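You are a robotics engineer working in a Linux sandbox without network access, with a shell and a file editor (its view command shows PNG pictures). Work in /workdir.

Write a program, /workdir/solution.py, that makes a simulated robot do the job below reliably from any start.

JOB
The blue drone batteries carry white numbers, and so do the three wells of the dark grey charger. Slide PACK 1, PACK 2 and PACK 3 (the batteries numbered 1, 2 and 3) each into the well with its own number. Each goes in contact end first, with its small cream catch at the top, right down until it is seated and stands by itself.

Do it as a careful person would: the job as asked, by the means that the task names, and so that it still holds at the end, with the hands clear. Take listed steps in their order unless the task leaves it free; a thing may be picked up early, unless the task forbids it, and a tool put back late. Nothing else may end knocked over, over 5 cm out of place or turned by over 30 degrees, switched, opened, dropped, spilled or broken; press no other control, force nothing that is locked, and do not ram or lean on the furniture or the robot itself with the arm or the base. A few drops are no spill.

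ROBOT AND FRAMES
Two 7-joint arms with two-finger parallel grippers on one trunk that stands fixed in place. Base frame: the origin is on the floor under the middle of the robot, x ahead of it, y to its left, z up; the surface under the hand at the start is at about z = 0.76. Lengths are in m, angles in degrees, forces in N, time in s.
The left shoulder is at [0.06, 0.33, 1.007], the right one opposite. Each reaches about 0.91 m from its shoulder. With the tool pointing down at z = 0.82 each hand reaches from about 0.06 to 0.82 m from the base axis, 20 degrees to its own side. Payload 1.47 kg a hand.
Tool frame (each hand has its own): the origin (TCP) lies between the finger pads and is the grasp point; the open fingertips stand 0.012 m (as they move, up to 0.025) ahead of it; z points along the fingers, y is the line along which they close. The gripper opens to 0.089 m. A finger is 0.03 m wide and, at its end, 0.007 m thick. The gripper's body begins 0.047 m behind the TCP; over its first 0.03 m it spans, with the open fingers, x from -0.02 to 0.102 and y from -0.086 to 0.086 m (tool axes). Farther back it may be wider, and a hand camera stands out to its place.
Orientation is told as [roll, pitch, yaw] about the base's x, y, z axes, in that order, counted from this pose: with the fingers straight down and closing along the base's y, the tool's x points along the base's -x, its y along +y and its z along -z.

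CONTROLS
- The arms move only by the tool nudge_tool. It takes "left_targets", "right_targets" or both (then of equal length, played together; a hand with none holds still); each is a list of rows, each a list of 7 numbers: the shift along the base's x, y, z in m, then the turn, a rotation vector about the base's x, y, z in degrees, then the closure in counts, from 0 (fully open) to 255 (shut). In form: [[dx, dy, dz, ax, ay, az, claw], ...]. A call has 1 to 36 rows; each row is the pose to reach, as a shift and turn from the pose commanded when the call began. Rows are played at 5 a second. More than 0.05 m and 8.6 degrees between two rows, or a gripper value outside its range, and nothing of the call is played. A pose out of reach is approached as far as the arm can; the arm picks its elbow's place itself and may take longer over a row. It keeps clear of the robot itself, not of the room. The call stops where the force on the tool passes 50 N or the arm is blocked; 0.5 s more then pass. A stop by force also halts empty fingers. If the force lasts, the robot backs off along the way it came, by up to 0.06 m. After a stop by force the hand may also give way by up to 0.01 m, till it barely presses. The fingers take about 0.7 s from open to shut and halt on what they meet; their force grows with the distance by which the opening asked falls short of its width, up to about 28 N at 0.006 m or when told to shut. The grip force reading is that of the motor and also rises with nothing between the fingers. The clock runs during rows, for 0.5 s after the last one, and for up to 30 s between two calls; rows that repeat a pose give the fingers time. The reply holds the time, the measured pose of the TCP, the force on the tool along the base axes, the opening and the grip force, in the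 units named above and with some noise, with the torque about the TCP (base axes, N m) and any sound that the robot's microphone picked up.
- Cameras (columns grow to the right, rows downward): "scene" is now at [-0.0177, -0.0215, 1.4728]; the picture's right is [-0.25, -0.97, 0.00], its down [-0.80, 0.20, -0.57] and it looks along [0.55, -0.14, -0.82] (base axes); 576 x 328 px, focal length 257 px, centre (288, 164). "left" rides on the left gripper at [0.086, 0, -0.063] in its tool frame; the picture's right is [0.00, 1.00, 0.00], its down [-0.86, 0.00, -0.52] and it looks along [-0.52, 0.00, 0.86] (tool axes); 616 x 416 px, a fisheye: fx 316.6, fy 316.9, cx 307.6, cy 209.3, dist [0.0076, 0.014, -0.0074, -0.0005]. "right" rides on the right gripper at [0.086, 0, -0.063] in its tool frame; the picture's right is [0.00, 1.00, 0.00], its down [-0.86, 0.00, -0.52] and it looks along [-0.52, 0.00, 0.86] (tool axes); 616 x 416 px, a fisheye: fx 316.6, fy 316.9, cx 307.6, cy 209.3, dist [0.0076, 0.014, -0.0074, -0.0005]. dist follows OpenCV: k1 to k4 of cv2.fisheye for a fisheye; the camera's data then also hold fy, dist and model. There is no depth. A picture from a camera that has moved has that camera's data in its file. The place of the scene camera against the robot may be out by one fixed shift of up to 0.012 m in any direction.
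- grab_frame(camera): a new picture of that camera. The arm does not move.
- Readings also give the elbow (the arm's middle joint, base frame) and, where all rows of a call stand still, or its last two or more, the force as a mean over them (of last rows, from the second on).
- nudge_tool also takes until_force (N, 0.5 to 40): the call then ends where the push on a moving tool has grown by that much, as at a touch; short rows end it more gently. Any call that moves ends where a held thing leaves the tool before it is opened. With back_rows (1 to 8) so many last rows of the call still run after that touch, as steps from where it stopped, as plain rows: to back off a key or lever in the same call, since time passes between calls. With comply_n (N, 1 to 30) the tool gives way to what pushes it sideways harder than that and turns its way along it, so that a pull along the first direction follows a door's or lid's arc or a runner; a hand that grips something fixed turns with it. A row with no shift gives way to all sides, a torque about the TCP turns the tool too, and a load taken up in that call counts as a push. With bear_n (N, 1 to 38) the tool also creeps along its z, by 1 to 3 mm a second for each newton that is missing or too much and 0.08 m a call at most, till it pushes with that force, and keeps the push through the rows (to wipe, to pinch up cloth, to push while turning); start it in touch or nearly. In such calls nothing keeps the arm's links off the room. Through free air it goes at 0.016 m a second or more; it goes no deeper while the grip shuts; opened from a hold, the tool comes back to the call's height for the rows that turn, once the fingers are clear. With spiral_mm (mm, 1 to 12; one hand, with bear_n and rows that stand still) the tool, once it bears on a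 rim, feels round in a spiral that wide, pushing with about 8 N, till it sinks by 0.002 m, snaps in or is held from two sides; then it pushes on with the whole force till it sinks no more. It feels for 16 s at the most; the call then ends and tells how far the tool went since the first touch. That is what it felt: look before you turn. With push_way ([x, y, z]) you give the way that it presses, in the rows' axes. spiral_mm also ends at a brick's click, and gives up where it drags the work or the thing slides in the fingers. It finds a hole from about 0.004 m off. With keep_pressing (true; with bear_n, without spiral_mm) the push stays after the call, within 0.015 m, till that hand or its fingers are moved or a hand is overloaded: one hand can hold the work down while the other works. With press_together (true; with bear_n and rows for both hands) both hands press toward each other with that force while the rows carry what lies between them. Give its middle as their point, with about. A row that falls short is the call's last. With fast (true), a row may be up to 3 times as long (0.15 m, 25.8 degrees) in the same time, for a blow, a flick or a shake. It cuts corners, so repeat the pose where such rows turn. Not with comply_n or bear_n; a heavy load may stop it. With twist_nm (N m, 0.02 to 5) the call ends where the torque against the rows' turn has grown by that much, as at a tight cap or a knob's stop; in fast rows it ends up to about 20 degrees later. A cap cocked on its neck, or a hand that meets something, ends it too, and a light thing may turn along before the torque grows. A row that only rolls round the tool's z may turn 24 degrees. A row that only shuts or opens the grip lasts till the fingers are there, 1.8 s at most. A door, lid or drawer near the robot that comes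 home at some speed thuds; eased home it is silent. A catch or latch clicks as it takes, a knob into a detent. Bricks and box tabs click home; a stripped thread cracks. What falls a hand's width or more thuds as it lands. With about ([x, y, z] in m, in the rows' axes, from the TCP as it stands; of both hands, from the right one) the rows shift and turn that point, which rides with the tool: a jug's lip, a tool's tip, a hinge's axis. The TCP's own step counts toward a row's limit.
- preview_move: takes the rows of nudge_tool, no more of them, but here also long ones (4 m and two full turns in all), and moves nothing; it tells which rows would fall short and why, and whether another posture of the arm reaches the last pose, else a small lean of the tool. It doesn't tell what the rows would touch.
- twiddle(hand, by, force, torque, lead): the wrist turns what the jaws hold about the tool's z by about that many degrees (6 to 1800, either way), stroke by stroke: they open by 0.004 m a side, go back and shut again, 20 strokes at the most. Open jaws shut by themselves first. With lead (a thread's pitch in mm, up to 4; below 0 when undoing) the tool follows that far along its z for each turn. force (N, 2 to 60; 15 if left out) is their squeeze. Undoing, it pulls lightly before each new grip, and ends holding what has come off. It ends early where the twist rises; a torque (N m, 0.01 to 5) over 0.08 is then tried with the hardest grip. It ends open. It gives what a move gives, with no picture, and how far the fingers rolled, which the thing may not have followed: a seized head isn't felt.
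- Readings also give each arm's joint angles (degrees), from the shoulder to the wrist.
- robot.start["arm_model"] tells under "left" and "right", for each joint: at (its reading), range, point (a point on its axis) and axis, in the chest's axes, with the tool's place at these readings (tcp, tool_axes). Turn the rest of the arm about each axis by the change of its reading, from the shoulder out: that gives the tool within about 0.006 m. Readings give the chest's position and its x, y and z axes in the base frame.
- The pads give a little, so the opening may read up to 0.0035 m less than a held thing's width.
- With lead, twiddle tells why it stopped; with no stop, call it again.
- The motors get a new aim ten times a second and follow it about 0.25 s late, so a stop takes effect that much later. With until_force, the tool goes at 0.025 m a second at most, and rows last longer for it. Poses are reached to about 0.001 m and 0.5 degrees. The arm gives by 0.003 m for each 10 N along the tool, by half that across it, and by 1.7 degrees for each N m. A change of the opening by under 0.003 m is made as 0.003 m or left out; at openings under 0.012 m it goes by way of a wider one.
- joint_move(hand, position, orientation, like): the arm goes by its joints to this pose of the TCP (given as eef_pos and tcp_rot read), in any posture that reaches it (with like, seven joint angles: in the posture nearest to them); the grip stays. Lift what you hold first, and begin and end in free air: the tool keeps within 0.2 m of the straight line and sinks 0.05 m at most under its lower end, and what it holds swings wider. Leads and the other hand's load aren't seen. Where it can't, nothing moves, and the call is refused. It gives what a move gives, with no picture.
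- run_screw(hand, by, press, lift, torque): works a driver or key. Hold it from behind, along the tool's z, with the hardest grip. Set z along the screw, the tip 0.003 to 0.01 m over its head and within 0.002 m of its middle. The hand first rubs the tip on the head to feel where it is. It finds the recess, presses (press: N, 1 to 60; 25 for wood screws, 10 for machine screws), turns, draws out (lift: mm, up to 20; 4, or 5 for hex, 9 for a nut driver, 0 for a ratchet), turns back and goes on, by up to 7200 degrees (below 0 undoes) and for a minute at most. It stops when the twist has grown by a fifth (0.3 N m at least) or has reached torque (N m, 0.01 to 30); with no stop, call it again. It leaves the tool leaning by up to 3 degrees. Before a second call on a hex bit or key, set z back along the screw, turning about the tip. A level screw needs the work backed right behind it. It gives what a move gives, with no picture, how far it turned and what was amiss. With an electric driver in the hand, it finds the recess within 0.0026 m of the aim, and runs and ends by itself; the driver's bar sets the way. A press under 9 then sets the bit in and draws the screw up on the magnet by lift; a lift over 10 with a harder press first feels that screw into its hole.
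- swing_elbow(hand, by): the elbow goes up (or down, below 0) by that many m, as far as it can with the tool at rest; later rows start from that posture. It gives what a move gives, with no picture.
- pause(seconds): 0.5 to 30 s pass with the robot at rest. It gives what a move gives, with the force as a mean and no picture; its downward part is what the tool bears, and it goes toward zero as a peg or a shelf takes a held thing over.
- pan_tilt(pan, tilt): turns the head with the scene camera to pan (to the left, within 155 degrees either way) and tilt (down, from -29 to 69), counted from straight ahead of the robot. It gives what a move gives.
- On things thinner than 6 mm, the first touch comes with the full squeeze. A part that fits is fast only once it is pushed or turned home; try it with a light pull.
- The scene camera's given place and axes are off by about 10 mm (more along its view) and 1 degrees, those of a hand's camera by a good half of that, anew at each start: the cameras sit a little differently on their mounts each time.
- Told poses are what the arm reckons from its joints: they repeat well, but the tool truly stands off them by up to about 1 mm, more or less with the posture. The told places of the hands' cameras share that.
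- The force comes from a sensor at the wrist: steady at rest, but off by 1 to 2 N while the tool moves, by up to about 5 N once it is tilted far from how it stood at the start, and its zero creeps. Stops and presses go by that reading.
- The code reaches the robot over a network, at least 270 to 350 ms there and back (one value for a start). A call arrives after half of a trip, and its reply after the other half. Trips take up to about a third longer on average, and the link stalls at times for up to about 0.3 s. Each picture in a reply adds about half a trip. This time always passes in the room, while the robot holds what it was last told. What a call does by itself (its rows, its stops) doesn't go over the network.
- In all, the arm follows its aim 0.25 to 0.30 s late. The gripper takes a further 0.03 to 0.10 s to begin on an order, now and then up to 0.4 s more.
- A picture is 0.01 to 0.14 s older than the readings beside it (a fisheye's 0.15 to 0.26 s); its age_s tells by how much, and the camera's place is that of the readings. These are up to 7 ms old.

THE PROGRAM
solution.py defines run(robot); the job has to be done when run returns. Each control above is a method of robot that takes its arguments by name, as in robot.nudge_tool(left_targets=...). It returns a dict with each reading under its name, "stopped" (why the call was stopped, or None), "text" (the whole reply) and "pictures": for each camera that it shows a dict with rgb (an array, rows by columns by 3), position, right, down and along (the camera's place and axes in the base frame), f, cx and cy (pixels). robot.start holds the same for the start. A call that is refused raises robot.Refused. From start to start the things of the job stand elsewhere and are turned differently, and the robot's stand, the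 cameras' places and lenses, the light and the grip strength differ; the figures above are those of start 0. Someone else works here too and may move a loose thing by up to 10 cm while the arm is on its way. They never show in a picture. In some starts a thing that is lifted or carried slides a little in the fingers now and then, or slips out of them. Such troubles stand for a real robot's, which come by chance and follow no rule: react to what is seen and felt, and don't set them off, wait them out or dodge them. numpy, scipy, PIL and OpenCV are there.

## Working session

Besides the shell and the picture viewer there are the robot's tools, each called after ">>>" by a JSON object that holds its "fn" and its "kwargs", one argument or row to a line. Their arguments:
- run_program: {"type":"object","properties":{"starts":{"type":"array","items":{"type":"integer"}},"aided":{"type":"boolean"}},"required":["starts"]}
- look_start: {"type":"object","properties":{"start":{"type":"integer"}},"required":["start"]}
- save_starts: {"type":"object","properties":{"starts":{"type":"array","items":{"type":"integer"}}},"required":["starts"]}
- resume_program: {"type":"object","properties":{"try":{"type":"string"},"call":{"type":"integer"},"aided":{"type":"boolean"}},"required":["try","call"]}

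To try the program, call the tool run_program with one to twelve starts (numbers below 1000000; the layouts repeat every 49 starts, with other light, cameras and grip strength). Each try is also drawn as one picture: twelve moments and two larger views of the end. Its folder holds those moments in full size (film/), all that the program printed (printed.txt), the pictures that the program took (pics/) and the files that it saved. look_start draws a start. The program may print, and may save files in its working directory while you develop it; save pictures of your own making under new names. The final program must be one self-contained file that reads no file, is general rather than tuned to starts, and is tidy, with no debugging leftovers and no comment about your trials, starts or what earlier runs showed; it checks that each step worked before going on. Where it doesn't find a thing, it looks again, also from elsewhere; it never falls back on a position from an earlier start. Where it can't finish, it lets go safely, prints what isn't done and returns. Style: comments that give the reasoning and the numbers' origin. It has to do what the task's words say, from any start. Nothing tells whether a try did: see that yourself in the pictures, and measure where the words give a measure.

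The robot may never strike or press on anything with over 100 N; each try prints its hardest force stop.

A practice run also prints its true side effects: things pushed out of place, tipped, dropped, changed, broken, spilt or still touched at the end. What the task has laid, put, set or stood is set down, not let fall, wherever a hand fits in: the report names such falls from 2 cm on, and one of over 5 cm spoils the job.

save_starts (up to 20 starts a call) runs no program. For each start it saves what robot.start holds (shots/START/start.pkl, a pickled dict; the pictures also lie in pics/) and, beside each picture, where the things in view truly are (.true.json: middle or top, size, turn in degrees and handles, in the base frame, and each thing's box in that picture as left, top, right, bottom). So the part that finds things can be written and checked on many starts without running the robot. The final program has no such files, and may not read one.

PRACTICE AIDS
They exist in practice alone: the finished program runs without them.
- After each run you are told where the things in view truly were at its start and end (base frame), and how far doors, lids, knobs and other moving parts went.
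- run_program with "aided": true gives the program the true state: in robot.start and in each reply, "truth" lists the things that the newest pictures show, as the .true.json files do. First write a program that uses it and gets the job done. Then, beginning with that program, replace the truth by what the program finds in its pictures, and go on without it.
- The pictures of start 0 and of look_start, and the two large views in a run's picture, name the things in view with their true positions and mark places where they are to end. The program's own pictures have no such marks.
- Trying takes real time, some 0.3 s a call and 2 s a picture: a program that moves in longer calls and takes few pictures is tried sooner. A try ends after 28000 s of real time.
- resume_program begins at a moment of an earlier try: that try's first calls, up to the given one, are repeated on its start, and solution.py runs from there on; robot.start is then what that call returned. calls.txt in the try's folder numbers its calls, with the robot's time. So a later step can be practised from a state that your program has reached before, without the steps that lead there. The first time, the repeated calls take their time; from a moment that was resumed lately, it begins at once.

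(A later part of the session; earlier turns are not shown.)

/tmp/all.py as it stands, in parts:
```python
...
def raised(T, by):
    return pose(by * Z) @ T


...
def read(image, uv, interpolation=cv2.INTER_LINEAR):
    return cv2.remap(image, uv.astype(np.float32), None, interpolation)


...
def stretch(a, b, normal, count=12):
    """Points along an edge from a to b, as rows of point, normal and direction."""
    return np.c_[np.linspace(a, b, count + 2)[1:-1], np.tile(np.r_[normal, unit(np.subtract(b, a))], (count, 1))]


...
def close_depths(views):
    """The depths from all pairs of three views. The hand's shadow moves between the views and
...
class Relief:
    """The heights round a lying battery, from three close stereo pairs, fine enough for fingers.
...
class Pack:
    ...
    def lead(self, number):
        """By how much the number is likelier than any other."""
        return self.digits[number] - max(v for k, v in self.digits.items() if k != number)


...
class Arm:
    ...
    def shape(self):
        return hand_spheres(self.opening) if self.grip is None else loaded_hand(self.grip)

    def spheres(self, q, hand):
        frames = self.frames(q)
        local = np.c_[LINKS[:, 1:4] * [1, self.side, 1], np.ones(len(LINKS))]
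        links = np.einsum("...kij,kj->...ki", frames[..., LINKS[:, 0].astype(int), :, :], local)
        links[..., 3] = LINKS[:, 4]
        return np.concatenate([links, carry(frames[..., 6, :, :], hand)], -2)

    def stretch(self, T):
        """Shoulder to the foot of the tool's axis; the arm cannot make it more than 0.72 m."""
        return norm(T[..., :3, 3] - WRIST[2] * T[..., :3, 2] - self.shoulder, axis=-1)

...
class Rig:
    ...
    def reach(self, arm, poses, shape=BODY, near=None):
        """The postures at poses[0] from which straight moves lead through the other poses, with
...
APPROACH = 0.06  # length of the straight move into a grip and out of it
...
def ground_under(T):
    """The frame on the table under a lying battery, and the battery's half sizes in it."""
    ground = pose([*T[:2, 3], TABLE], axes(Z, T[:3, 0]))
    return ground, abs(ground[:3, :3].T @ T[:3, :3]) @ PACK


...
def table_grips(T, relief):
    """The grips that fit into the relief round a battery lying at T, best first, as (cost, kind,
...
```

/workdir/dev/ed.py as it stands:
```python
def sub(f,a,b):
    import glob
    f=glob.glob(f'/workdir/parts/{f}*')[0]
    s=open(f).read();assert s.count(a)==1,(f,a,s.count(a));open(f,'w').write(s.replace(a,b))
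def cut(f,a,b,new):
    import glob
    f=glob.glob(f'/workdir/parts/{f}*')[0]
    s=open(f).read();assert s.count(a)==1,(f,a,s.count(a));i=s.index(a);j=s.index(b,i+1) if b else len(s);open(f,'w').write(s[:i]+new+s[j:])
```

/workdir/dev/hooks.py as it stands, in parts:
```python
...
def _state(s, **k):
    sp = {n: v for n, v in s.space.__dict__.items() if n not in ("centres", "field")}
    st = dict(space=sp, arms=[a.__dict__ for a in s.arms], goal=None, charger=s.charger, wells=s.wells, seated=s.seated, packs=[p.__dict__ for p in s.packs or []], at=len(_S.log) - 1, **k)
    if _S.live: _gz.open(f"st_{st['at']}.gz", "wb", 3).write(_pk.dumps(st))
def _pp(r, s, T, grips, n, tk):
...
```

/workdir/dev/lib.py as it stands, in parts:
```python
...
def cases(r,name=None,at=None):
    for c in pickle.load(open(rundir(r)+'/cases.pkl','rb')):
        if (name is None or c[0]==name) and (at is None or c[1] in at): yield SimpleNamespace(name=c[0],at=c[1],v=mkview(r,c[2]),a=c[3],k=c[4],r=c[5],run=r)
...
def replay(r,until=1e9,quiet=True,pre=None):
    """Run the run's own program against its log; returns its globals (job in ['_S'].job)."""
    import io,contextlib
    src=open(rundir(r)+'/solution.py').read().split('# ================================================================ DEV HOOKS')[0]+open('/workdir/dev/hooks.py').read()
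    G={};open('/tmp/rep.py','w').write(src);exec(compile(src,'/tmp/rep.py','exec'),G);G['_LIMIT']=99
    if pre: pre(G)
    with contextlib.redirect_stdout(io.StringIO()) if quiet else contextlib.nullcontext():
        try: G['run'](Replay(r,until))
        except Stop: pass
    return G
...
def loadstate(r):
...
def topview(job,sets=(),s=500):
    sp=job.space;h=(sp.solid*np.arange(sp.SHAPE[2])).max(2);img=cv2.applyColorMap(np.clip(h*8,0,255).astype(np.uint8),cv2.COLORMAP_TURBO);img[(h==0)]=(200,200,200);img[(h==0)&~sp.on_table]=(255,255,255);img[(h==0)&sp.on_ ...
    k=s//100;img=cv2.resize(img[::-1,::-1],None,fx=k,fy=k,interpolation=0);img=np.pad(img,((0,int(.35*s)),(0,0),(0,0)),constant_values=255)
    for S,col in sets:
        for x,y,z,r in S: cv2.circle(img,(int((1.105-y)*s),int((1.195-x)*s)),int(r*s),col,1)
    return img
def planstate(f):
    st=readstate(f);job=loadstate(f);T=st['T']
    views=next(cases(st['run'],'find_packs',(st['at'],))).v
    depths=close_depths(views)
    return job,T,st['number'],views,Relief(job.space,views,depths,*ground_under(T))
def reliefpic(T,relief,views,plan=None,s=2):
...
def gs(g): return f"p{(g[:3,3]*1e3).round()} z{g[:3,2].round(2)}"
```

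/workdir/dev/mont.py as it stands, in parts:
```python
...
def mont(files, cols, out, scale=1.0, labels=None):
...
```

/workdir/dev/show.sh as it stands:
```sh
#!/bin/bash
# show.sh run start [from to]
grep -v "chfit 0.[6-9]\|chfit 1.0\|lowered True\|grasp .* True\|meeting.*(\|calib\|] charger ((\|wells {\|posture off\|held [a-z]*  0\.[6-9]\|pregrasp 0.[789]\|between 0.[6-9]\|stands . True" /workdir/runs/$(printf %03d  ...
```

>>> {"fn": "run_program", "kwargs": {
  "starts": [2,3,6,7,8,9,11,12],
  "aided": true
}}

```text
start 2: the program ran to its end; ended at 404 s after 216 calls; force stops 0; side effects: none; picture: runs/014_start2/film.png
truly, at the start (base frame, m): drone battery middle [0.836, -0.084, 0.769], turned -59.0 degrees; right charger well top [0.54, 0.122, 0.77], turned 90.0 degrees; drone battery middle [0.424, -0.456, 0.769], turned 178.0 degrees; middle charger well top [0.54, 0.07, 0.77], turned 90.0 degrees; drone battery middle [0.624, -0.658, 0.769], turned -53.0 degrees; left charger well top [0.54, 0.018, 0.77], turned 90.0 degrees; pencil middle [0.422, 0.346, 0.849], turned -30.0 degrees; pen middle [0.45, 0.358, 0.835], turned -89.0 degrees; pen middle [0.474, 0.345, 0.835], turned -151.0 degrees; pencil middle [0.477, 0.314, 0.849], turned 151.0 degrees; pen middle [0.425, 0.316, 0.835], turned 28.0 degrees; plain right-hand rear propeller middle [0.527, -0.363, 0.802], turned to 0.0 degrees (shut 0.0, open 360.0); plain right-hand rear propeller middle [0.527, -0.364, 0.8], turned to 0.0 degrees (shut 0.0, open 360.0); rear right drone motor middle [0.518, -0.38, 0.794], turned to 0.0 degrees (shut 0.0, open 360.0); plain right-hand purple-tipped propeller middle [0.431, -0.296, 0.763], turned 47.0 degrees; printed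 propeller packet middle [0.437, -0.295, 0.765], turned -143.0 degrees
truly, at the end (base frame, m): drone battery middle [0.541, 0.122, 0.807], turned 169.0 degrees; right charger well top [0.54, 0.122, 0.77], turned 90.0 degrees; drone battery middle [0.541, 0.069, 0.807], turned 28.0 degrees; middle charger well top [0.54, 0.07, 0.77], turned 90.0 degrees; drone battery middle [0.54, 0.017, 0.807], turned 30.0 degrees; left charger well top [0.54, 0.018, 0.77], turned 90.0 degrees; pencil middle [0.422, 0.346, 0.849], turned -30.0 degrees; filter case middle [0.467, -0.527, 0.776], turned -159.0 degrees; pen middle [0.45, 0.358, 0.835], turned -89.0 degrees; white paper slip middle [0.421, -0.528, 0.762], its own corners [[0.431, -0.565, 0.761], [0.428, -0.491, 0.763], [0.41, -0.492, 0.763], [0.413, -0.565, 0.761]], 100% lying open; filter case lid middle [0.437, -0.532, 0.764], turned -92.0 degrees; front right drone motor middle [0.555, -0.498, 0.808], turned to 0.0 degrees (shut 0.0, open 360.0); black usb lead middle [0.464, -0.667, 0.762]; pen middle [0.474, 0.345, 0.835], turned -151.0 degrees; small screwdriver middle [0.51, -0.594, 0.764], turned -156.0 degrees; front right drone arm middle [0.563, -0.492, 0.795], turned to 90.0 degrees (shut 0.0, open 90.0)
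truly, parts that move: plain right-hand rear propeller turns from 0 (shut) to 360 (open) degrees: 0 at the start, 0 to 0 on the way, 0 at the end; plain right-hand rear propeller turns from 0 (shut) to 360 (open) degrees: 0 at the start, 0 to 0 on the way, 0 at the end; rear right drone motor turns from 0 (shut) to 360 (open) degrees: 0 at the start, 0 to 0 on the way, 0 at the end; spray bottle trigger turns from 0 (shut) to 20 (open) degrees: -0 at the start, -0 to -0 on the way, -0 at the end; plain right-hand rear propeller turns from 0 (shut) to 360 (open) degrees: 0 at the start, 0 to 0 on the way, 0 at the end; STORE button slides from 0 (shut) to 2 (open) mm: -0 at the start, -0 to -0 on the way, -0 at the end; CHARGE button slides from 0 (shut) to 2 (open) mm: -0 at the start, -0 to -0 on the way, -0 at the end; TEST button slides from 0 (shut) to 2 (open) mm: -0 at the start, -0 to -0 on the way, -0 at the end
all three batteries are seated

start 3: the program ran to its end; ended at 401 s after 224 calls; force stops 0; side effects: none; picture: runs/014_start3/film.png
truly, at the start (base frame, m): drone battery middle [0.361, -0.239, 0.769], turned 91.0 degrees; right charger well top [0.81, -0.322, 0.77], turned -90.0 degrees; drone battery middle [0.926, 0.256, 0.769], turned -2.0 degrees; middle charger well top [0.81, -0.27, 0.77], turned -90.0 degrees; drone battery middle [0.703, 0.371, 0.769], turned -119.0 degrees; left charger well top [0.81, -0.218, 0.77], turned -90.0 degrees; lid middle [0.534, 0.095, 0.866], turned -90.0 degrees; propeller tub middle [0.534, 0.095, 0.814], turned -90.0 degrees; battery catch middle [0.527, -0.292, 0.778], slid to -0.0 (shut 0.0, open 0.002); plain right-hand front propeller middle [0.653, 0.234, 0.816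], turned to -0.0 degrees (shut 0.0, open 360.0); front left drone motor middle [0.643, 0.25, 0.808], turned to -0.0 degrees (shut 0.0, open 360.0); plain right-hand front propeller middle [0.657, 0.234, 0.814], turned to -0.0 degrees (shut 0.0, open 360.0); drone battery middle [0.53, -0.26, 0.769], turned -96.0 degrees; front left drone arm middle [0.654, 0.25, 0.795], turned to 90.0 degrees (shut 0.0, open 90.0); TEST button middle [0.583, -0.145, 0.782], slid to -0.0 (shut 0.0, open 0.002); rear left drone motor middle [0.681, 0.132, 0.794], turned to -0.0 degrees (shut 0.0, open 360.0)
truly, at the end (base frame, m): drone battery middle [0.811, -0.323, 0.807], turned -10.0 degrees; right charger well top [0.81, -0.322, 0.77], turned -90.0 degrees; drone battery middle [0.81, -0.27, 0.807], turned -152.0 degrees; middle charger well top [0.81, -0.27, 0.77], turned -90.0 degrees; drone battery middle [0.811, -0.218, 0.807], turned -152.0 degrees; left charger well top [0.81, -0.218, 0.77], turned -90.0 degrees; remote's COMPASS button middle [0.547, 0.599, 0.793], slid to -0.0 (shut 0.0, open 0.002); remote's LEVEL button middle [0.543, 0.627, 0.793], slid to -0.0 (shut 0.0, open 0.002); remote's PHOTO button middle [0.55, 0.571, 0.793], slid to -0.0 (shut 0.0, open 0.002); kitchen scale tare button middle [0.509, -0.535, 0.779], slid to -0.0 (shut 0.0, open 0.002); remote's MOTORS button middle [0.54, 0.654, 0.793], slid to -0.0 (shut 0.0, open 0.002); remote's POWER button middle [0.537, 0.682, 0.793], slid to -0.0 (shut 0.0, open 0.002); yaw stick middle [0.595, 0.575, 0.81], turned to -0.0 degrees (shut 0.0, open 25.0); camera tilt slider middle [0.565, 0.645, 0.796], slid to 0.0 (shut 0.0, open 0.032); throttle stick middle [0.581, 0.69, 0.81], turned to -0.0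 degrees (shut 0.0, open 25.0); drone remote middle [0.575, 0.631, 0.775], turned -83.0 degrees
truly, parts that move: battery catch slides from 0 (shut) to 2 (open) mm: -0 at the start, -0 to -0 on the way, -0 at the end; plain right-hand front propeller turns from 0 (shut) to 360 (open) degrees: -0 at the start, -0 to -0 on the way, -0 at the end; front left drone motor turns from 0 (shut) to 360 (open) degrees: -0 at the start, -0 to -0 on the way, -0 at the end; plain right-hand front propeller turns from 0 (shut) to 360 (open) degrees: -0 at the start, -0 to -0 on the way, -0 at the end; front left drone arm turns from 0 (shut) to 90 (open) degrees: 90 at the start, 90 to 90 on the way, 90 at the end; TEST button slides from 0 (shut) to 2 (open) mm: -0 at the start, -0 to -0 on the way, -0 at the end; rear left drone motor turns from 0 (shut) to 360 (open) degrees: -0 at the start, -0 to -0 on the way, -0 at the end; CHARGE button slides from 0 (shut) to 2 (open) mm: -0 at the start, -0 to -0 on the way, -0 at the end
all three batteries are seated

start 6: the program ran to its end; ended at 90 s after 55 calls; force stops 0; side effects: none; picture: runs/014_start6/film.png
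truly, at the start (base frame, m): drone battery middle [0.718, 0.095, 0.769], turned 180.0 degrees; right charger well top [0.54, 0.122, 0.77], turned 90.0 degrees; drone battery middle [0.424, -0.456, 0.769], turned 178.0 degrees; middle charger well top [0.54, 0.07, 0.77], turned 90.0 degrees; drone battery middle [0.666, -0.577, 0.769], turned -43.0 degrees; left charger well top [0.54, 0.018, 0.77], turned 90.0 degrees; pencil middle [0.422, 0.346, 0.849], turned -30.0 degrees; pen middle [0.45, 0.358, 0.835], turned -89.0 degrees; pen middle [0.474, 0.345, 0.835], turned -151.0 degrees; plain right-hand rear propeller middle [0.527, -0.363, 0.802], turned to 0.0 degrees (shut 0.0, open 360.0); pen middle [0.425, 0.316, 0.835], turned 28.0 degrees; plain right-hand rear propeller middle [0.527, -0.364, 0.8], turned to 0.0 degrees (shut 0.0, open 360.0); pencil middle [0.477, 0.314, 0.849], turned 151.0 degrees; printed propeller packet middle [0.437, -0.295, 0.765], turned -143.0 degrees; plain right-hand purple-tipped propeller middle [0.431, -0.296, 0.763], turned 47.0 degrees; plain right-hand purple-tipped propeller middle [0.427, -0.29, 0.762], turned 42.0 degrees
truly, at the end (base frame, m): drone battery middle [0.718, 0.095, 0.769], turned 180.0 degrees; right charger well top [0.54, 0.122, 0.77], turned 90.0 degrees; drone battery middle [0.424, -0.456, 0.769], turned 178.0 degrees; middle charger well top [0.54, 0.07, 0.77], turned 90.0 degrees; drone battery middle [0.666, -0.577, 0.769], turned -43.0 degrees; left charger well top [0.54, 0.018, 0.77], turned 90.0 degrees; battery charger plug middle [0.427, 0.06, 0.818], turned 90.0 degrees; battery charger middle [0.568, 0.07, 0.779], turned 90.0 degrees; CHARGE button middle [0.597, 0.092, 0.784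], slid to -0.0 (shut 0.0, open 0.002); battery charger cord middle [0.471, 0.106, 0.766]; STORE button middle [0.597, 0.13, 0.784], slid to -0.0 (shut 0.0, open 0.002); screw dish middle [0.59, -0.1, 0.775], turned 90.0 degrees; spray bottle trigger middle [0.446, 0.184, 0.985], turned to -0.0 degrees (shut 0.0, open 20.0); battery catch middle [0.686, 0.095, 0.778], slid to -0.0 (shut 0.0, open 0.002); spray bottle middle [0.44, 0.22, 0.895], turned 100.0 degrees; battery tester middle [0.73, -0.066, 0.779], turned 82.0 degrees
truly, parts that move: plain right-hand rear propeller turns from 0 (shut) to 360 (open) degrees: 0 at the start, 0 to 0 on the way, 0 at the end; plain right-hand rear propeller turns from 0 (shut) to 360 (open) degrees: 0 at the start, 0 to 0 on the way, 0 at the end; rear right drone motor turns from 0 (shut) to 360 (open) degrees: 0 at the start, 0 to 0 on the way, 0 at the end; spray bottle trigger turns from 0 (shut) to 20 (open) degrees: -0 at the start, -0 to -0 on the way, -0 at the end; plain right-hand rear propeller turns from 0 (shut) to 360 (open) degrees: 0 at the start, 0 to 0 on the way, 0 at the end; STORE button slides from 0 (shut) to 2 (open) mm: -0 at the start, -0 to -0 on the way, -0 at the end; CHARGE button slides from 0 (shut) to 2 (open) mm: -0 at the start, -0 to -0 on the way, -0 at the end; TEST button slides from 0 (shut) to 2 (open) mm: -0 at the start, -0 to -0 on the way, -0 at the end
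battery 1: no hand can look there
battery 1: no hand can look there
battery 1: no hand can look there
battery 1: no hand can look there
battery 1: no hand can look there
ABORTED

start 7: the program ran to its end; ended at 335 s after 201 calls; force stops 0; side effects: none; picture: runs/014_start7/film.png
truly, at the start (base frame, m): drone battery middle [0.901, -0.24, 0.769], turned -147.0 degrees; right charger well top [0.59, 0.022, 0.77], turned 90.0 degrees; drone battery middle [0.474, -0.556, 0.769], turned 178.0 degrees; middle charger well top [0.59, -0.03, 0.77], turned 90.0 degrees; drone battery middle [0.766, -0.579, 0.769], turned 151.0 degrees; left charger well top [0.59, -0.082, 0.77], turned 90.0 degrees; spray bottle trigger middle [0.496, 0.084, 0.985], turned to -0.0 degrees (shut 0.0, open 20.0); battery charger plug middle [0.477, -0.04, 0.818], turned 90.0 degrees; spray bottle middle [0.49, 0.12, 0.895], turned 100.0 degrees; plain right-hand purple-tipped propeller middle [0.481, -0.396, 0.763], turned 47.0 degrees; plain right-hand purple-tipped propeller middle [0.477, -0.39, 0.762], turned 42.0 degrees; printed propeller packet middle [0.486, -0.395, 0.765], turned -143.0 degrees; dotted left-hand purple-tipped propeller middle [0.485, -0.405, 0.762], turned -137.0 degrees; plain right-hand rear propeller middle [0.577, -0.464, 0.802], turned to -0.0 degrees (shut 0.0, open 360.0); plain right-hand rear propeller middle [0.577, -0.464, 0.8], turned to 0.0 degrees (shut 0.0, open 360.0); plain right-hand green-tipped propeller middle [0.493, -0.453, 0.764], turned 43.0 degrees
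truly, at the end (base frame, m): drone battery middle [0.901, -0.24, 0.769], turned -147.0 degrees; right charger well top [0.59, 0.022, 0.77], turned 90.0 degrees; drone battery middle [0.591, -0.03, 0.807], turned 29.0 degrees; middle charger well top [0.59, -0.03, 0.77], turned 90.0 degrees; drone battery middle [0.59, -0.083, 0.807], turned 30.0 degrees; left charger well top [0.59, -0.082, 0.77], turned 90.0 degrees; battery catch middle [0.874, -0.258, 0.778], slid to -0.0 (shut 0.0, open 0.002); mug middle [0.76, -0.278, 0.807], turned 180.0 degrees; lid middle [0.866, -0.395, 0.866], turned 90.0 degrees; battery tester middle [0.78, -0.166, 0.779], turned 82.0 degrees; propeller tub middle [0.866, -0.395, 0.814], turned 90.0 degrees; drone battery middle [0.87, -0.04, 0.769], turned 84.0 degrees; rear left drone motor middle [0.719, -0.433, 0.794], turned to -0.0 degrees (shut 0.0, open 360.0); dotted left-hand rear propeller middle [0.702, -0.424, 0.802], turned to 0.0 degrees (shut 0.0, open 360.0); dotted left-hand rear propeller middle [0.702, -0.425, 0.8], turned to -0.0 degrees (shut 0.0, open 360.0); screw dish middle [0.64, -0.2, 0.775], turned 90.0 degrees
truly, parts that move: spray bottle trigger turns from 0 (shut) to 20 (open) degrees: -0 at the start, -0 to -0 on the way, -0 at the end; plain right-hand rear propeller turns from 0 (shut) to 360 (open) degrees: -0 at the start, -0 to -0 on the way, -0 at the end; plain right-hand rear propeller turns from 0 (shut) to 360 (open) degrees: 0 at the start, 0 to 0 on the way, 0 at the end; rear right drone motor turns from 0 (shut) to 360 (open) degrees: -0 at the start, -0 to -0 on the way, -0 at the end; plain right-hand rear propeller turns from 0 (shut) to 360 (open) degrees: -0 at the start, -0 to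 -0 on the way, -0 at the end; CHARGE button slides from 0 (shut) to 2 (open) mm: -0 at the start, -0 to -0 on the way, -0 at the end; STORE button slides from 0 (shut) to 2 (open) mm: -0 at the start, -0 to -0 on the way, -0 at the end; TEST button slides from 0 (shut) to 2 (open) mm: -0 at the start, -0 to -0 on the way, -0 at the end
battery 3: no hand can get at battery 3
battery 3: no hand can get at battery 3
battery 3: no hand can get at battery 3
battery 3: no hand can get at battery 3
battery 3: no hand can get at battery 3
ABORTED

start 8: the program ran to its end; ended at 518 s after 286 calls; force stops 0; side effects: none; picture: runs/014_start8/film.png
truly, at the start (base frame, m): drone battery middle [0.685, 0.004, 0.769], turned -108.0 degrees; right charger well top [0.54, 0.072, 0.77], turned 90.0 degrees; drone battery middle [0.424, -0.506, 0.769], turned 178.0 degrees; middle charger well top [0.54, 0.02, 0.77], turned 90.0 degrees; drone battery middle [0.733, -0.552, 0.769], turned -171.0 degrees; left charger well top [0.54, -0.032, 0.77], turned 90.0 degrees; spray bottle trigger middle [0.446, 0.134, 0.985], turned to -0.0 degrees (shut 0.0, open 20.0); spray bottle middle [0.44, 0.17, 0.895], turned 100.0 degrees; STORE button middle [0.597, 0.08, 0.784], slid to -0.0 (shut 0.0, open 0.002); plain right-hand rear propeller middle [0.527, -0.413, 0.802], turned to 0.0 degrees (shut 0.0, open 360.0); plain right-hand rear propeller middle [0.527, -0.414, 0.8], turned to 0.0 degrees (shut 0.0, open 360.0); rear right drone motor middle [0.518, -0.43, 0.794], turned to 0.0 degrees (shut 0.0, open 360.0); CHARGE button middle [0.597, 0.042, 0.784], slid to -0.0 (shut 0.0, open 0.002); pencil middle [0.477, 0.264, 0.849], turned 151.0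 degrees; rear right drone arm middle [0.541, -0.436, 0.786], turned to 52.0 degrees (shut 0.0, open 52.0); battery charger middle [0.568, 0.02, 0.779], turned 90.0 degrees
truly, at the end (base frame, m): drone battery middle [0.541, 0.073, 0.807], turned 169.0 degrees; right charger well top [0.54, 0.072, 0.77], turned 90.0 degrees; drone battery middle [0.54, 0.02, 0.807], turned 28.0 degrees; middle charger well top [0.54, 0.02, 0.77], turned 90.0 degrees; drone battery middle [0.54, -0.033, 0.807], turned 30.0 degrees; left charger well top [0.54, -0.032, 0.77], turned 90.0 degrees; lens filter middle [0.438, -0.568, 0.775], turned -160.0 degrees; lens filter middle [0.45, -0.598, 0.776], turned -159.0 degrees; lens filter middle [0.465, -0.558, 0.778], turned -159.0 degrees; lens filter middle [0.477, -0.588, 0.779], turned -159.0 degrees; filter case middle [0.467, -0.574, 0.776], turned -159.0 degrees; lens filter middle [0.491, -0.548, 0.781], turned -159.0 degrees; lens filter middle [0.503, -0.578, 0.783], turned -159.0 degrees; front right drone motor middle [0.555, -0.548, 0.808], turned to 0.0 degrees (shut 0.0, open 360.0); white paper slip middle [0.421, -0.574, 0.762], its own corners [[0.432, -0.61, 0.761], [0.429, -0.537, 0.763], [0.411, -0.537, 0.763], [0.414, -0.611, 0.761]], 100% lying open; filter case lid middle [0.438, -0.578, 0.764], turned -92.0 degrees
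truly, parts that move: spray bottle trigger turns from 0 (shut) to 20 (open) degrees: -0 at the start, -0 to -0 on the way, -0 at the end; STORE button slides from 0 (shut) to 2 (open) mm: -0 at the start, -0 to -0 on the way, -0 at the end; plain right-hand rear propeller turns from 0 (shut) to 360 (open) degrees: 0 at the start, 0 to 0 on the way, 0 at the end; plain right-hand rear propeller turns from 0 (shut) to 360 (open) degrees: 0 at the start, 0 to 0 on the way, 0 at the end; rear right drone motor turns from 0 (shut) to 360 (open) degrees: 0 at the start, 0 to 0 on the way, 0 at the end; CHARGE button slides from 0 (shut) to 2 (open) mm: -0 at the start, -0 to -0 on the way, -0 at the end; rear right drone arm turns from 0 (shut) to 52 (open) degrees: 52 at the start, 52 to 52 on the way, 52 at the end; front right drone motor turns from 0 (shut) to 360 (open) degrees: 0 at the start, 0 to 0 on the way, 0 at the end
battery 1: the battery left the right hand
battery 2: the battery left the right hand
battery 2: the fingers did not get round battery 2
battery 2: the battery left the right hand
all three batteries are seated

start 9: the program ran to its end; ended at 440 s after 241 calls; force stops 0; side effects: none; picture: runs/014_start9/film.png
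truly, at the start (base frame, m): drone battery middle [0.828, -0.26, 0.769], turned -127.0 degrees; right charger well top [0.54, 0.022, 0.77], turned 90.0 degrees; drone battery middle [0.424, -0.556, 0.769], turned 178.0 degrees; middle charger well top [0.54, -0.03, 0.77], turned 90.0 degrees; drone battery middle [0.502, -0.558, 0.769], turned 174.0 degrees; left charger well top [0.54, -0.082, 0.77], turned 90.0 degrees; spray bottle trigger middle [0.446, 0.084, 0.985], turned to -0.0 degrees (shut 0.0, open 20.0); spray bottle middle [0.44, 0.12, 0.895], turned 100.0 degrees; battery charger plug middle [0.427, -0.04, 0.818], turned 90.0 degrees; battery charger cord middle [0.471, 0.006, 0.766]; battery charger middle [0.569, -0.03, 0.779], turned 90.0 degrees; pencil middle [0.477, 0.214, 0.849], turned 151.0 degrees; CHARGE button middle [0.597, -0.008, 0.784], slid to -0.0 (shut 0.0, open 0.002); STORE button middle [0.597, 0.03, 0.784], slid to -0.0 (shut 0.0, open 0.002); pen middle [0.425, 0.216, 0.835], turned 28.0 degrees; marker pen middle [0.447, 0.213, 0.831], turned -163.0 degrees
truly, at the end (base frame, m): drone battery middle [0.54, 0.022, 0.807], turned 170.0 degrees; right charger well top [0.54, 0.022, 0.77], turned 90.0 degrees; drone battery middle [0.54, -0.03, 0.807], turned 30.0 degrees; middle charger well top [0.54, -0.03, 0.77], turned 90.0 degrees; drone battery middle [0.541, -0.082, 0.807], turned 30.0 degrees; left charger well top [0.54, -0.082, 0.77], turned 90.0 degrees; front right drone motor middle [0.555, -0.598, 0.808], turned to 0.0 degrees (shut 0.0, open 360.0); filter case middle [0.467, -0.627, 0.776], turned -159.0 degrees; white paper slip middle [0.421, -0.628, 0.762], its own corners [[0.431, -0.665, 0.761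], [0.428, -0.591, 0.763], [0.41, -0.592, 0.763], [0.413, -0.665, 0.761]], 100% lying open; filter case lid middle [0.437, -0.632, 0.764], turned -92.0 degrees; plain right-hand rear propeller middle [0.527, -0.463, 0.802], turned to 0.0 degrees (shut 0.0, open 360.0); plain right-hand rear propeller middle [0.527, -0.464, 0.8], turned to 0.0 degrees (shut 0.0, open 360.0); front right drone arm middle [0.563, -0.592, 0.795], turned to 90.0 degrees (shut 0.0, open 90.0); white plastic sleeve middle [0.416, -0.482, 0.765], turned -135.0 degrees; plain right-hand green-tipped propeller middle [0.427, -0.462, 0.762], turned 54.0 degrees; plain right-hand green-tipped propeller middle [0.443, -0.453, 0.764], turned 43.0 degrees
truly, parts that move: spray bottle trigger turns from 0 (shut) to 20 (open) degrees: -0 at the start, -0 to -0 on the way, -0 at the end; CHARGE button slides from 0 (shut) to 2 (open) mm: -0 at the start, -0 to -0 on the way, -0 at the end; STORE button slides from 0 (shut) to 2 (open) mm: -0 at the start, -0 to -0 on the way, -0 at the end; battery catch slides from 0 (shut) to 2 (open) mm: -0 at the start, -0 to -0 on the way, -0 at the end; plain right-hand rear propeller turns from 0 (shut) to 360 (open) degrees: 0 at the start, 0 to 0 on the way, 0 at the end; plain right-hand rear propeller turns from 0 (shut) to 360 (open) degrees: 0 at the start, 0 to 0 on the way, 0 at the end; rear right drone motor turns from 0 (shut) to 360 (open) degrees: 0 at the start, 0 to 0 on the way, 0 at the end; plain right-hand rear propeller turns from 0 (shut) to 360 (open) degrees: 0 at the start, 0 to 0 on the way, 0 at the end
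battery 3: the battery left the right hand
all three batteries are seated

start 11: the program ran to its end; ended at 524 s after 293 calls; force stops 0; side effects: none; picture: runs/014_start11/film.png
truly, at the start (base frame, m): drone battery middle [0.745, 0.409, 0.769], turned 113.0 degrees; right charger well top [0.543, 0.079, 0.77], turned 135.0 degrees; drone battery middle [0.87, -0.412, 0.769], turned -137.0 degrees; middle charger well top [0.58, 0.042, 0.77], turned 135.0 degrees; drone battery middle [0.835, -0.151, 0.769], turned 124.0 degrees; left charger well top [0.617, 0.006, 0.77], turned 135.0 degrees; spray bottle trigger middle [0.433, 0.057, 0.985], turned to -0.0 degrees (shut 0.0, open 20.0); battery charger plug middle [0.507, -0.045, 0.818], turned 135.0 degrees; spray bottle middle [0.403, 0.078, 0.895], turned 145.0 degrees; battery charger cord middle [0.506, 0.019, 0.766]; black phone middle [0.672, -0.233, 0.764], turned -132.0 degrees; pen middle [0.324, 0.135, 0.835], turned 73.0 degrees; kitchen scale tare button middle [0.605, 0.443, 0.779], slid to -0.0 (shut 0.0, open 0.002); battery charger middle [0.6, 0.063, 0.779], turned 135.0 degrees; marker pen middle [0.343, 0.149, 0.831], turned -118.0 degrees; pencil middle [0.301, 0.154, 0.849], turned 15.0 degrees
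truly, at the end (base frame, m): drone battery middle [0.543, 0.078, 0.807], turned -145.0 degrees; right charger well top [0.543, 0.079, 0.77], turned 135.0 degrees; drone battery middle [0.58, 0.042, 0.807], turned 76.0 degrees; middle charger well top [0.58, 0.042, 0.77], turned 135.0 degrees; drone battery middle [0.618, 0.006, 0.807], turned 75.0 degrees; left charger well top [0.617, 0.006, 0.77], turned 135.0 degrees
truly, parts that move: spray bottle trigger turns from 0 (shut) to 20 (open) degrees: -0 at the start, -0 to -0 on the way, -0 at the end; kitchen scale tare button slides from 0 (shut) to 2 (open) mm: -0 at the start, -0 to -0 on the way, -0 at the end; CHARGE button slides from 0 (shut) to 2 (open) mm: -0 at the start, -0 to -0 on the way, -0 at the end; STORE button slides from 0 (shut) to 2 (open) mm: -0 at the start, -0 to -0 on the way, -0 at the end; TEST button slides from 0 (shut) to 2 (open) mm: -0 at the start, -0 to -0 on the way, -0 at the end; plain right-hand rear propeller turns from 0 (shut) to 360 (open) degrees: 0 at the start, 0 to 0 on the way, 0 at the end; plain right-hand rear propeller turns from 0 (shut) to 360 (open) degrees: 0 at the start, 0 to 0 on the way, 0 at the end; battery catch slides from 0 (shut) to 2 (open) mm: -0 at the start, -0 to -0 on the way, -0 at the end
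battery 1: battery 1 no longer lies as it did
battery 3: battery 3 has swung in the fingers, or does not go into its well
all three batteries are seated

start 12: the program ran to its end; ended at 413 s after 216 calls; force stops 0; side effects: none; picture: runs/014_start12/film.png
truly, at the start (base frame, m): drone battery middle [0.825, -0.039, 0.769], turned 72.0 degrees; right charger well top [0.44, -0.028, 0.77], turned 90.0 degrees; drone battery middle [0.324, -0.606, 0.769], turned 178.0 degrees; middle charger well top [0.44, -0.08, 0.77], turned 90.0 degrees; drone battery middle [0.402, -0.608, 0.769], turned 174.0 degrees; left charger well top [0.44, -0.132, 0.77], turned 90.0 degrees; plain right-hand rear propeller middle [0.427, -0.514, 0.802], turned to 0.0 degrees (shut 0.0, open 360.0); plain right-hand rear propeller middle [0.427, -0.514, 0.8], turned to 0.0 degrees (shut 0.0, open 360.0); rear right drone arm middle [0.441, -0.536, 0.786], turned to 52.0 degrees (shut 0.0, open 52.0); front right drone motor middle [0.455, -0.648, 0.808], turned to 0.0 degrees (shut 0.0, open 360.0); pen middle [0.351, 0.208, 0.835], turned -89.0 degrees; drone battery flap middle [0.497, -0.52, 0.779], turned to -0.0 degrees (shut 0.0, open 115.0); battery catch middle [0.37, -0.605, 0.778], slid to -0.0 (shut 0.0, open 0.002); pen middle [0.374, 0.195, 0.835], turned -151.0 degrees; dotted left-hand rear propeller middle [0.552, -0.474, 0.802], turned to -0.0 degrees (shut 0.0, open 360.0); screw sachet middle [0.415, -0.477, 0.763], turned -88.0 degrees
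truly, at the end (base frame, m): drone battery middle [0.44, -0.028, 0.807], turned 169.0 degrees; right charger well top [0.44, -0.028, 0.77], turned 90.0 degrees; drone battery middle [0.44, -0.081, 0.807], turned 29.0 degrees; middle charger well top [0.44, -0.08, 0.77], turned 90.0 degrees; drone battery middle [0.44, -0.133, 0.807], turned 29.0 degrees; left charger well top [0.44, -0.132, 0.77], turned 90.0 degrees; front right drone motor middle [0.455, -0.648, 0.808], turned to 0.0 degrees (shut 0.0, open 360.0); plain right-hand rear propeller middle [0.427, -0.514, 0.802], turned to 0.0 degrees (shut 0.0, open 360.0); plain right-hand rear propeller middle [0.427, -0.514, 0.8], turned to 0.0 degrees (shut 0.0, open 360.0); front right drone arm middle [0.463, -0.643, 0.795], turned to 90.0 degrees (shut 0.0, open 90.0); rear right drone arm middle [0.441, -0.536, 0.786], turned to 52.0 degrees (shut 0.0, open 52.0); filter case middle [0.366, -0.678, 0.776], turned -159.0 degrees; lens filter middle [0.337, -0.672, 0.775], turned -159.0 degrees; green drone middle [0.516, -0.579, 0.782], turned -72.0 degrees; white plastic sleeve middle [0.316, -0.532, 0.765], turned -135.0 degrees; plain right-hand green-tipped propeller middle [0.343, -0.503, 0.764], turned 43.0 degrees
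truly, parts that move: plain right-hand rear propeller turns from 0 (shut) to 360 (open) degrees: 0 at the start, 0 to 0 on the way, 0 at the end; plain right-hand rear propeller turns from 0 (shut) to 360 (open) degrees: 0 at the start, 0 to 0 on the way, 0 at the end; rear right drone arm turns from 0 (shut) to 52 (open) degrees: 52 at the start, 52 to 52 on the way, 52 at the end; front right drone motor turns from 0 (shut) to 360 (open) degrees: 0 at the start, 0 to 0 on the way, 0 at the end; drone battery flap turns from 0 (shut) to 115 (open) degrees: -0 at the start, -0 to -0 on the way, -0 at the end; battery catch slides from 0 (shut) to 2 (open) mm: -0 at the start, -0 to -0 on the way, -0 at the end; dotted left-hand rear propeller turns from 0 (shut) to 360 (open) degrees: -0 at the start, -0 to -0 on the way, -0 at the end; front right drone arm turns from 0 (shut) to 90 (open) degrees: 90 at the start, 90 to 90 on the way, 90 at the end
battery 2: battery 2 has swung in the fingers, or does not go into its well
all three batteries are seated
```

```bash
cd /workdir; dev/show.sh 14 6 | tail -22; echo; dev/show.sh 14 7 | tail -24
```

```text
[ 47 66] packs (0.822,0.064,84.1,up1 s0.96 #4 0.96+0.23) (0.720,0.099,179.7,up1 s0.93 #3 0.92+0.06) (0.669,-0.576,-43.1,up1 s0.93 #1 0.90+0.01) (0.425,-0.455,177.8,up1 s0.87 #3 0.84+0.02) (0
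[ 55 89] inspected right [0.561 0.073] eye [ 0.02 -0.01 0.18] 2.2 s
[ 55 89] SETBACK no hand can look there
[ 55 89] SETBACK no hand can look there
[ 55 89] SETBACK no hand can look there
[ 55 89] SETBACK no hand can look there
[ 55 89] SETBACK no hand can look there
[ 55 89] SETBACK no hand can look there
[ 55 89] end

[166 282] packs (0.901,-0.238,-146.6,up1 s0.94 #3 0.95+0.17) (0.869,-0.039,84.2,up1 s0.92 #4 0.97+0.31)
[166 282] plan 3 None 0.2 s
[166 282] SETBACK no hand can get at battery 3
[173 293] inspected right [ 0.901 -0.238] eye [0 0.02 0.18] 1.9 s
[173 293] packs (0.902,-0.238,-146.7,up1 s0.95 #3 0.97+0.19) (0.870,-0.039,84.3,up1 s0.91 #4 0.96+0.31)
[173 293] plan 3 None 0.2 s
[173 293] SETBACK no hand can get at battery 3
[180 303] inspected right [ 0.902 -0.238] eye [0 0.02 0.18] 1.9 s
[180 303] packs (0.902,-0.238,-146.7,up1 s0.95 #3 0.97+0.20) (0.870,-0.038,84.6,up1 s0.91 #4 0.96+0.32)
[180 303] plan 3 None 0.2 s
[180 303] SETBACK no hand can get at battery 3
[187 314] inspected right [ 0.902 -0.238] eye [0 0.02 0.18] 1.9 s
[187 314] packs (0.902,-0.238,-146.6,up1 s0.94 #3 0.95+0.18) (0.870,-0.038,84.4,up1 s0.90 #4 0.96+0.31)
[187 314] plan 3 None 0.2 s
[187 314] SETBACK no hand can get at battery 3
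[194 324] inspected right [ 0.902 -0.238] eye [0 0.02 0.18] 1.9 s
[194 324] packs (0.902,-0.238,-146.6,up1 s0.95 #3 0.96+0.19) (0.870,-0.039,84.5,up1 s0.91 #4 0.96+0.31)
[194 324] plan 3 None 0.2 s
[194 324] SETBACK no hand can get at battery 3
[201 335] inspected right [ 0.902 -0.238] eye [0 0.02 0.18] 1.9 s
[201 335] packs (0.902,-0.238,-146.7,up1 s0.95 #3 0.96+0.19) (0.870,-0.038,84.3,up1 s0.90 #4 0.96+0.31)
[201 335] plan 3 None 0.2 s
[201 335] SETBACK no hand can get at battery 3
[201 335] end
```

```bash
cd /workdir; cat > /tmp/t1.py <<'E'
exec(open('/workdir/dev/lib.py').read())
job=loadstate('014_start6_55')
for p in job.packs: print(p.T[:3,3],p.number,p.score,{k:round(v,2) for k,v in p.digits.items()},round(p.lead(1),2))
im=topview(job,[(x.spheres(x.q,x.shape()),(0,0,0)) for x in job.arms])
job,T,n,views,relief=planstate('014_start7_166')
g=table_grips(T,relief);print(len(g),[(round(c,1),k,gs(gr)) for c,k,gr,o in g[:5]])
for arm in job.arms:
    print(arm.hand,min(arm.stretch(T@x[2]) for x in g))
arm=job.arms[1]
for c,k,gr,o in g:
    if arm.stretch(T@gr)<0.73: print(round(c,1),np.round(k,2),gs(gr),arm.stretch(T@gr).round(3),len(job.reach(arm,[raised(T@gr,APPROACH),T@gr])))
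r=reliefpic(T,relief,views,None,3)
cv2.imwrite('v/a.png',mont([im,r],2) if 0 else np.hstack([im[:513,300:],r]))
E
python /tmp/t1.py | head -50; cat dev/mont.py
```

```text
[0.8218 0.0642 0.7695] None 0.9582792735256458 {1: np.float64(0.68), 2: np.float64(0.64), 3: np.float64(0.73), 4: np.float64(0.96)} -0.28
[0.7199 0.0987 0.7695] None 0.9317287853488369 {1: np.float64(0.86), 2: np.float64(0.82), 3: np.float64(0.92), 4: np.float64(0.8)} -0.06
[ 0.6689 -0.5755  0.7695] None 0.9252993281470173 {1: np.float64(0.9), 2: np.float64(0.83), 3: np.float64(0.9), 4: np.float64(0.79)} 0.01
[ 0.4253 -0.4549  0.7695] None 0.8700101410783073 {1: np.float64(0.75), 2: np.float64(0.82), 3: np.float64(0.84), 4: np.float64(0.76)} -0.09
[ 0.995  -0.9818  0.7695] None 0.6723491160402983 {1: np.float64(0.56), 2: np.float64(0.39), 3: np.float64(0.13), 4: np.float64(0.28)} 0.17
import sys, cv2, numpy as np
def mont(files, cols, out, scale=1.0, labels=None):
    ims=[cv2.imread(f) if isinstance(f,str) else f for f in files]
    ims=[cv2.resize(i,None,fx=scale,fy=scale,interpolation=cv2.INTER_CUBIC if scale>1 else cv2.INTER_AREA) for i in ims]
    h=max(i.shape[0] for i in ims); w=max(i.shape[1] for i in ims)
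    rows=(len(ims)+cols-1)//cols
    M=np.zeros((rows*h,cols*w,3),np.uint8)
    for k,i in enumerate(ims):
        M[(k//cols)*h:(k//cols)*h+i.shape[0],(k%cols)*w:(k%cols)*w+i.shape[1]]=i
        if labels: cv2.putText(M,str(labels[k]),((k%cols)*w+3,(k//cols)*h+14),0,0.45,(0,255,255),1)
    cv2.imwrite(out,M)
if __name__=='__main__':
    import os
    mont(sys.argv[4:],int(sys.argv[2]),sys.argv[1],float(sys.argv[3]),[f[-28:] for f in sys.argv[4:]])Traceback (most recent call last):
  File "/tmp/t1.py", line 5, in <module>
    job,T,n,views,relief=planstate('014_start7_166')
                         ~~~~~~~~~^^^^^^^^^^^^^^^^^^
  File "<string>", line 100, in planstate
KeyError: 'T'
```

View /workdir/v/a.png

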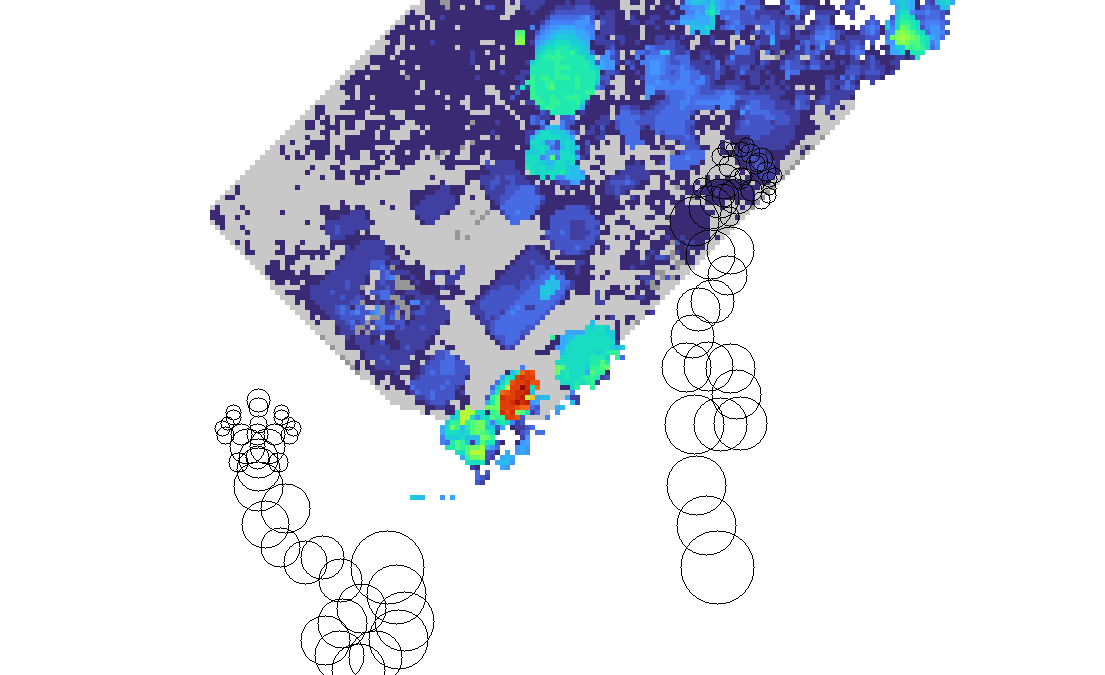

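```bash
cd /workdir; cat > /tmp/e.py <<'E'
exec(open('/workdir/dev/ed.py').read())
s=open('/workdir/dev/hooks.py').read()
s=s.replace('''_gz.open(f"st_{st['at']}.gz", "wb", 3)''','''_gz.open(f"st_{st['at']}{'s' * ('why' in k)}.gz", "wb", 3)''')
open('/workdir/dev/hooks.py','w').write(s)
E
python /tmp/e.py
cat > /tmp/t1.py <<'E'
exec(open('/workdir/dev/lib.py').read())
job=loadstate('014_start7_166')
c=next(cases('014_start7','find_packs',(166,)));views=c.v;T=c.r[0][0]
relief=Relief(job.space,views,close_depths(views),*ground_under(T))
im=topview(job,[(x.spheres(x.q,x.shape()),(0,0,0)) for x in job.arms])
g=table_grips(T,relief);print(len(g),[(round(c,1),gs(gr)) for c,k,gr,o in g[:5]],relief.way_out)
for arm in job.arms:
    print(arm.hand,min(arm.stretch(T@x[2]) for x in g))
arm=job.arms[1]
for c,k,gr,o in g:
    if arm.stretch(T@gr)<0.75: print(round(c,1),np.round(k,2),gs(gr),arm.stretch(T@gr).round(3),len(job.reach(arm,[raised(T@gr,APPROACH),T@gr])))
r=reliefpic(T,relief,views,None,3)
cv2.imwrite('v/a.png',np.hstack([im[:513,400:],r]))
E
python /tmp/t1.py | head -30
```

```text
6492 [(np.float64(0.0), 'p[-0.  0. 18.] z[ 0. -0. -1.]'), (np.float64(0.0), 'p[-0.  0. 21.] z[ 0. -0. -1.]'), (np.float64(0.0), 'p[-3.  0. 20.] z[ 0.13 -0.   -0.99]'), (np.float64(0.0), 'p[-3.  0. 20.] z[ 0.13 -0.   -0.99]'), (np.float64(0.0), 'p[ 3.  0. 20.] z[-0.13 -0.   -0.99]')] [0. 0. 0.]
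left 0.8109996862727478
right 0.7146025882329609
0.6 [0.   0.   0.39 0.   1.  ] p[17.  0. 22.] z[-0.38 -0.   -0.92] 0.749 0
0.7 [0.   0.   0.39 0.   1.  ] p[21.  0. 22.] z[-0.38 -0.   -0.92] 0.745 0
0.8 [0.   0.   0.39 0.   2.  ] p[25.  0. 22.] z[-0.38 -0.   -0.92] 0.742 0
1.0 [0.   0.   0.39 0.   1.  ] p[17.  0. 22.] z[-0.38 -0.   -0.92] 0.749 0
1.1 [0.   0.   0.39 0.   1.  ] p[21.  0. 22.] z[-0.38 -0.   -0.92] 0.745 0
1.2 [ 0.    0.    0.52  0.   -3.  ] p[-12.   0.  23.] z[-0.5  -0.   -0.87] 0.749 0
1.2 [0.   0.   0.39 0.   2.  ] p[25.  0. 22.] z[-0.38 -0.   -0.92] 0.742 0
1.2 [0.   0.   0.39 0.   2.  ] p[29.  0. 22.] z[-0.38 -0.   -0.92] 0.738 0
1.4 [ 0.    0.    0.52  0.   -2.  ] p[-8.  0. 23.] z[-0.5  -0.   -0.87] 0.745 0
1.6 [ 0.    0.    0.52  0.   -3.  ] p[-12.   0.  23.] z[-0.5  -0.   -0.87] 0.749 0
1.6 [0.   0.   0.39 0.   2.  ] p[29.  0. 22.] z[-0.38 -0.   -0.92] 0.738 0
1.7 [ 0.    0.    0.52  0.   -2.  ] p[-4.  0. 23.] z[-0.5  -0.   -0.87] 0.742 0
1.8 [0.   0.   0.39 0.   1.  ] p[17.  0. 25.] z[-0.38 -0.   -0.92] 0.749 0
1.8 [ 0.    0.    0.52  0.   -2.  ] p[-8.  0. 23.] z[-0.5  -0.   -0.87] 0.745 0
1.8 [0.   0.   0.39 0.   1.  ] p[21.  0. 25.] z[-0.38 -0.   -0.92] 0.745 0
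1.8 [0.   0.   0.39 0.   1.  ] p[17.  0. 22.] z[-0.38 -0.   -0.92] 0.749 0
1.9 [0.   0.   0.39 0.   2.  ] p[25.  0. 25.] z[-0.38 -0.   -0.92] 0.742 0
1.9 [0.   0.   0.39 0.   1.  ] p[21.  0. 22.] z[-0.38 -0.   -0.92] 0.745 0
2.0 [0.   0.   0.39 0.   2.  ] p[25.  0. 22.] z[-0.38 -0.   -0.92] 0.742 0
2.1 [ 0.    0.    0.52  0.   -2.  ] p[-4.  0. 23.] z[-0.5  -0.   -0.87] 0.742 0
2.2 [0.   0.   0.39 0.   1.  ] p[17.  0. 25.] z[-0.38 -0.   -0.92] 0.749 0
2.2 [0.   0.   0.39 0.   1.  ] p[21.  0. 25.] z[-0.38 -0.   -0.92] 0.745 0
2.3 [0.   0.   0.39 0.   2.  ] p[25.  0. 25.] z[-0.38 -0.   -0.92] 0.742 0
2.3 [0.   0.   0.39 0.   3.  ] p[33.  0. 22.] z[-0.38 -0.   -0.92] 0.735 0
2.4 [ 0.    0.    0.52  0.   -3.  ] p[-12.   0.  23.] z[-0.5  -0.   -0.87] 0.749 0
2.4 [0.   0.   0.39 0.   2.  ] p[29.  0. 22.] z[-0.38 -0.   -0.92] 0.738 0
2.5 [ 0.    0.    0.65  0.   -4.  ] p[-21.   0.  23.] z[-0.61 -0.   -0.79] 0.734 0
```

View /workdir/v/a.png

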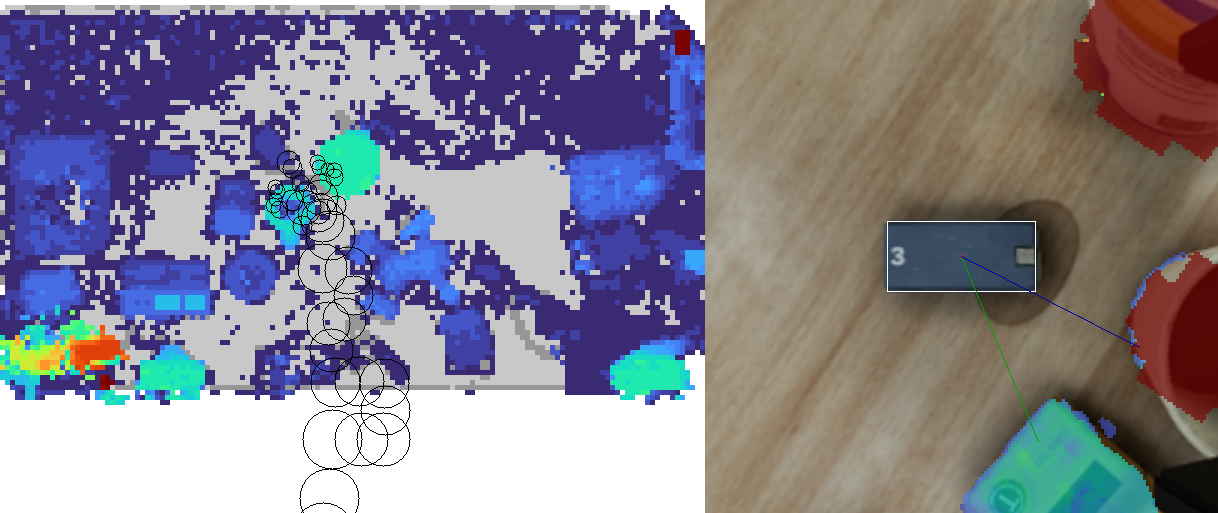

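```bash
cd /workdir; ls shots/7 shots/7/pics | head -20; cat > /tmp/t1.py <<'E'
import json,glob,numpy as np
for s in range(49):
    seen={}
    for f in glob.glob(f'/workdir/shots/{s}/pics/*.true.json'):
        d=json.load(open(f));d=d if isinstance(d,list) else d.get('things',d)
        for t in d:
            if t['name']=='drone battery': seen[tuple(np.round(t['middle'][:2],3))]=t
    if s==7: print(list(seen.values())[0])
    for (x,y),t in seen.items():
        sh=np.array([0.06,0.33*np.sign(y)]);v=np.array([x,y])-sh;dd=np.hypot(*v)
        k=[k for k in t if 'turn' in k][0]
        a=(t[k]-np.degrees(np.arctan2(v[1],v[0]))+90)%180-90
        if dd>0.79: print(s,(float(x),float(y)),round(dd,3),round(a))
E
python /tmp/t1.py
```

```text
shots/7:
pics
start.pkl

shots/7/pics:
000_left.json
000_left.png
000_left.true.json
000_right.json
000_right.png
000_right.true.json
000_scene.json
000_scene.png
000_scene.true.jsonTraceback (most recent call last):
  File "/tmp/t1.py", line 7, in <module>
    if t['name']=='drone battery': seen[tuple(np.round(t['middle'][:2],3))]=t
                                                       ~^^^^^^^^^^
KeyError: 'middle'
```

```bash
cd /workdir; python -c "
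import json;d=json.load(open('shots/7/pics/000_scene.true.json'));d=d if isinstance(d,list) else d['things'];print([t for t in d if t['name']=='drone battery'][0])"
```

```text
{'name': 'drone battery', 'centre': [0.901, -0.24, 0.769], 'size': [0.074, 0.035, 0.019], 'yaw': -147.0, 'tilt': 0, 'foot_top_z': [0.76, 0.779], 'box': [207, 83, 222, 94]}
```

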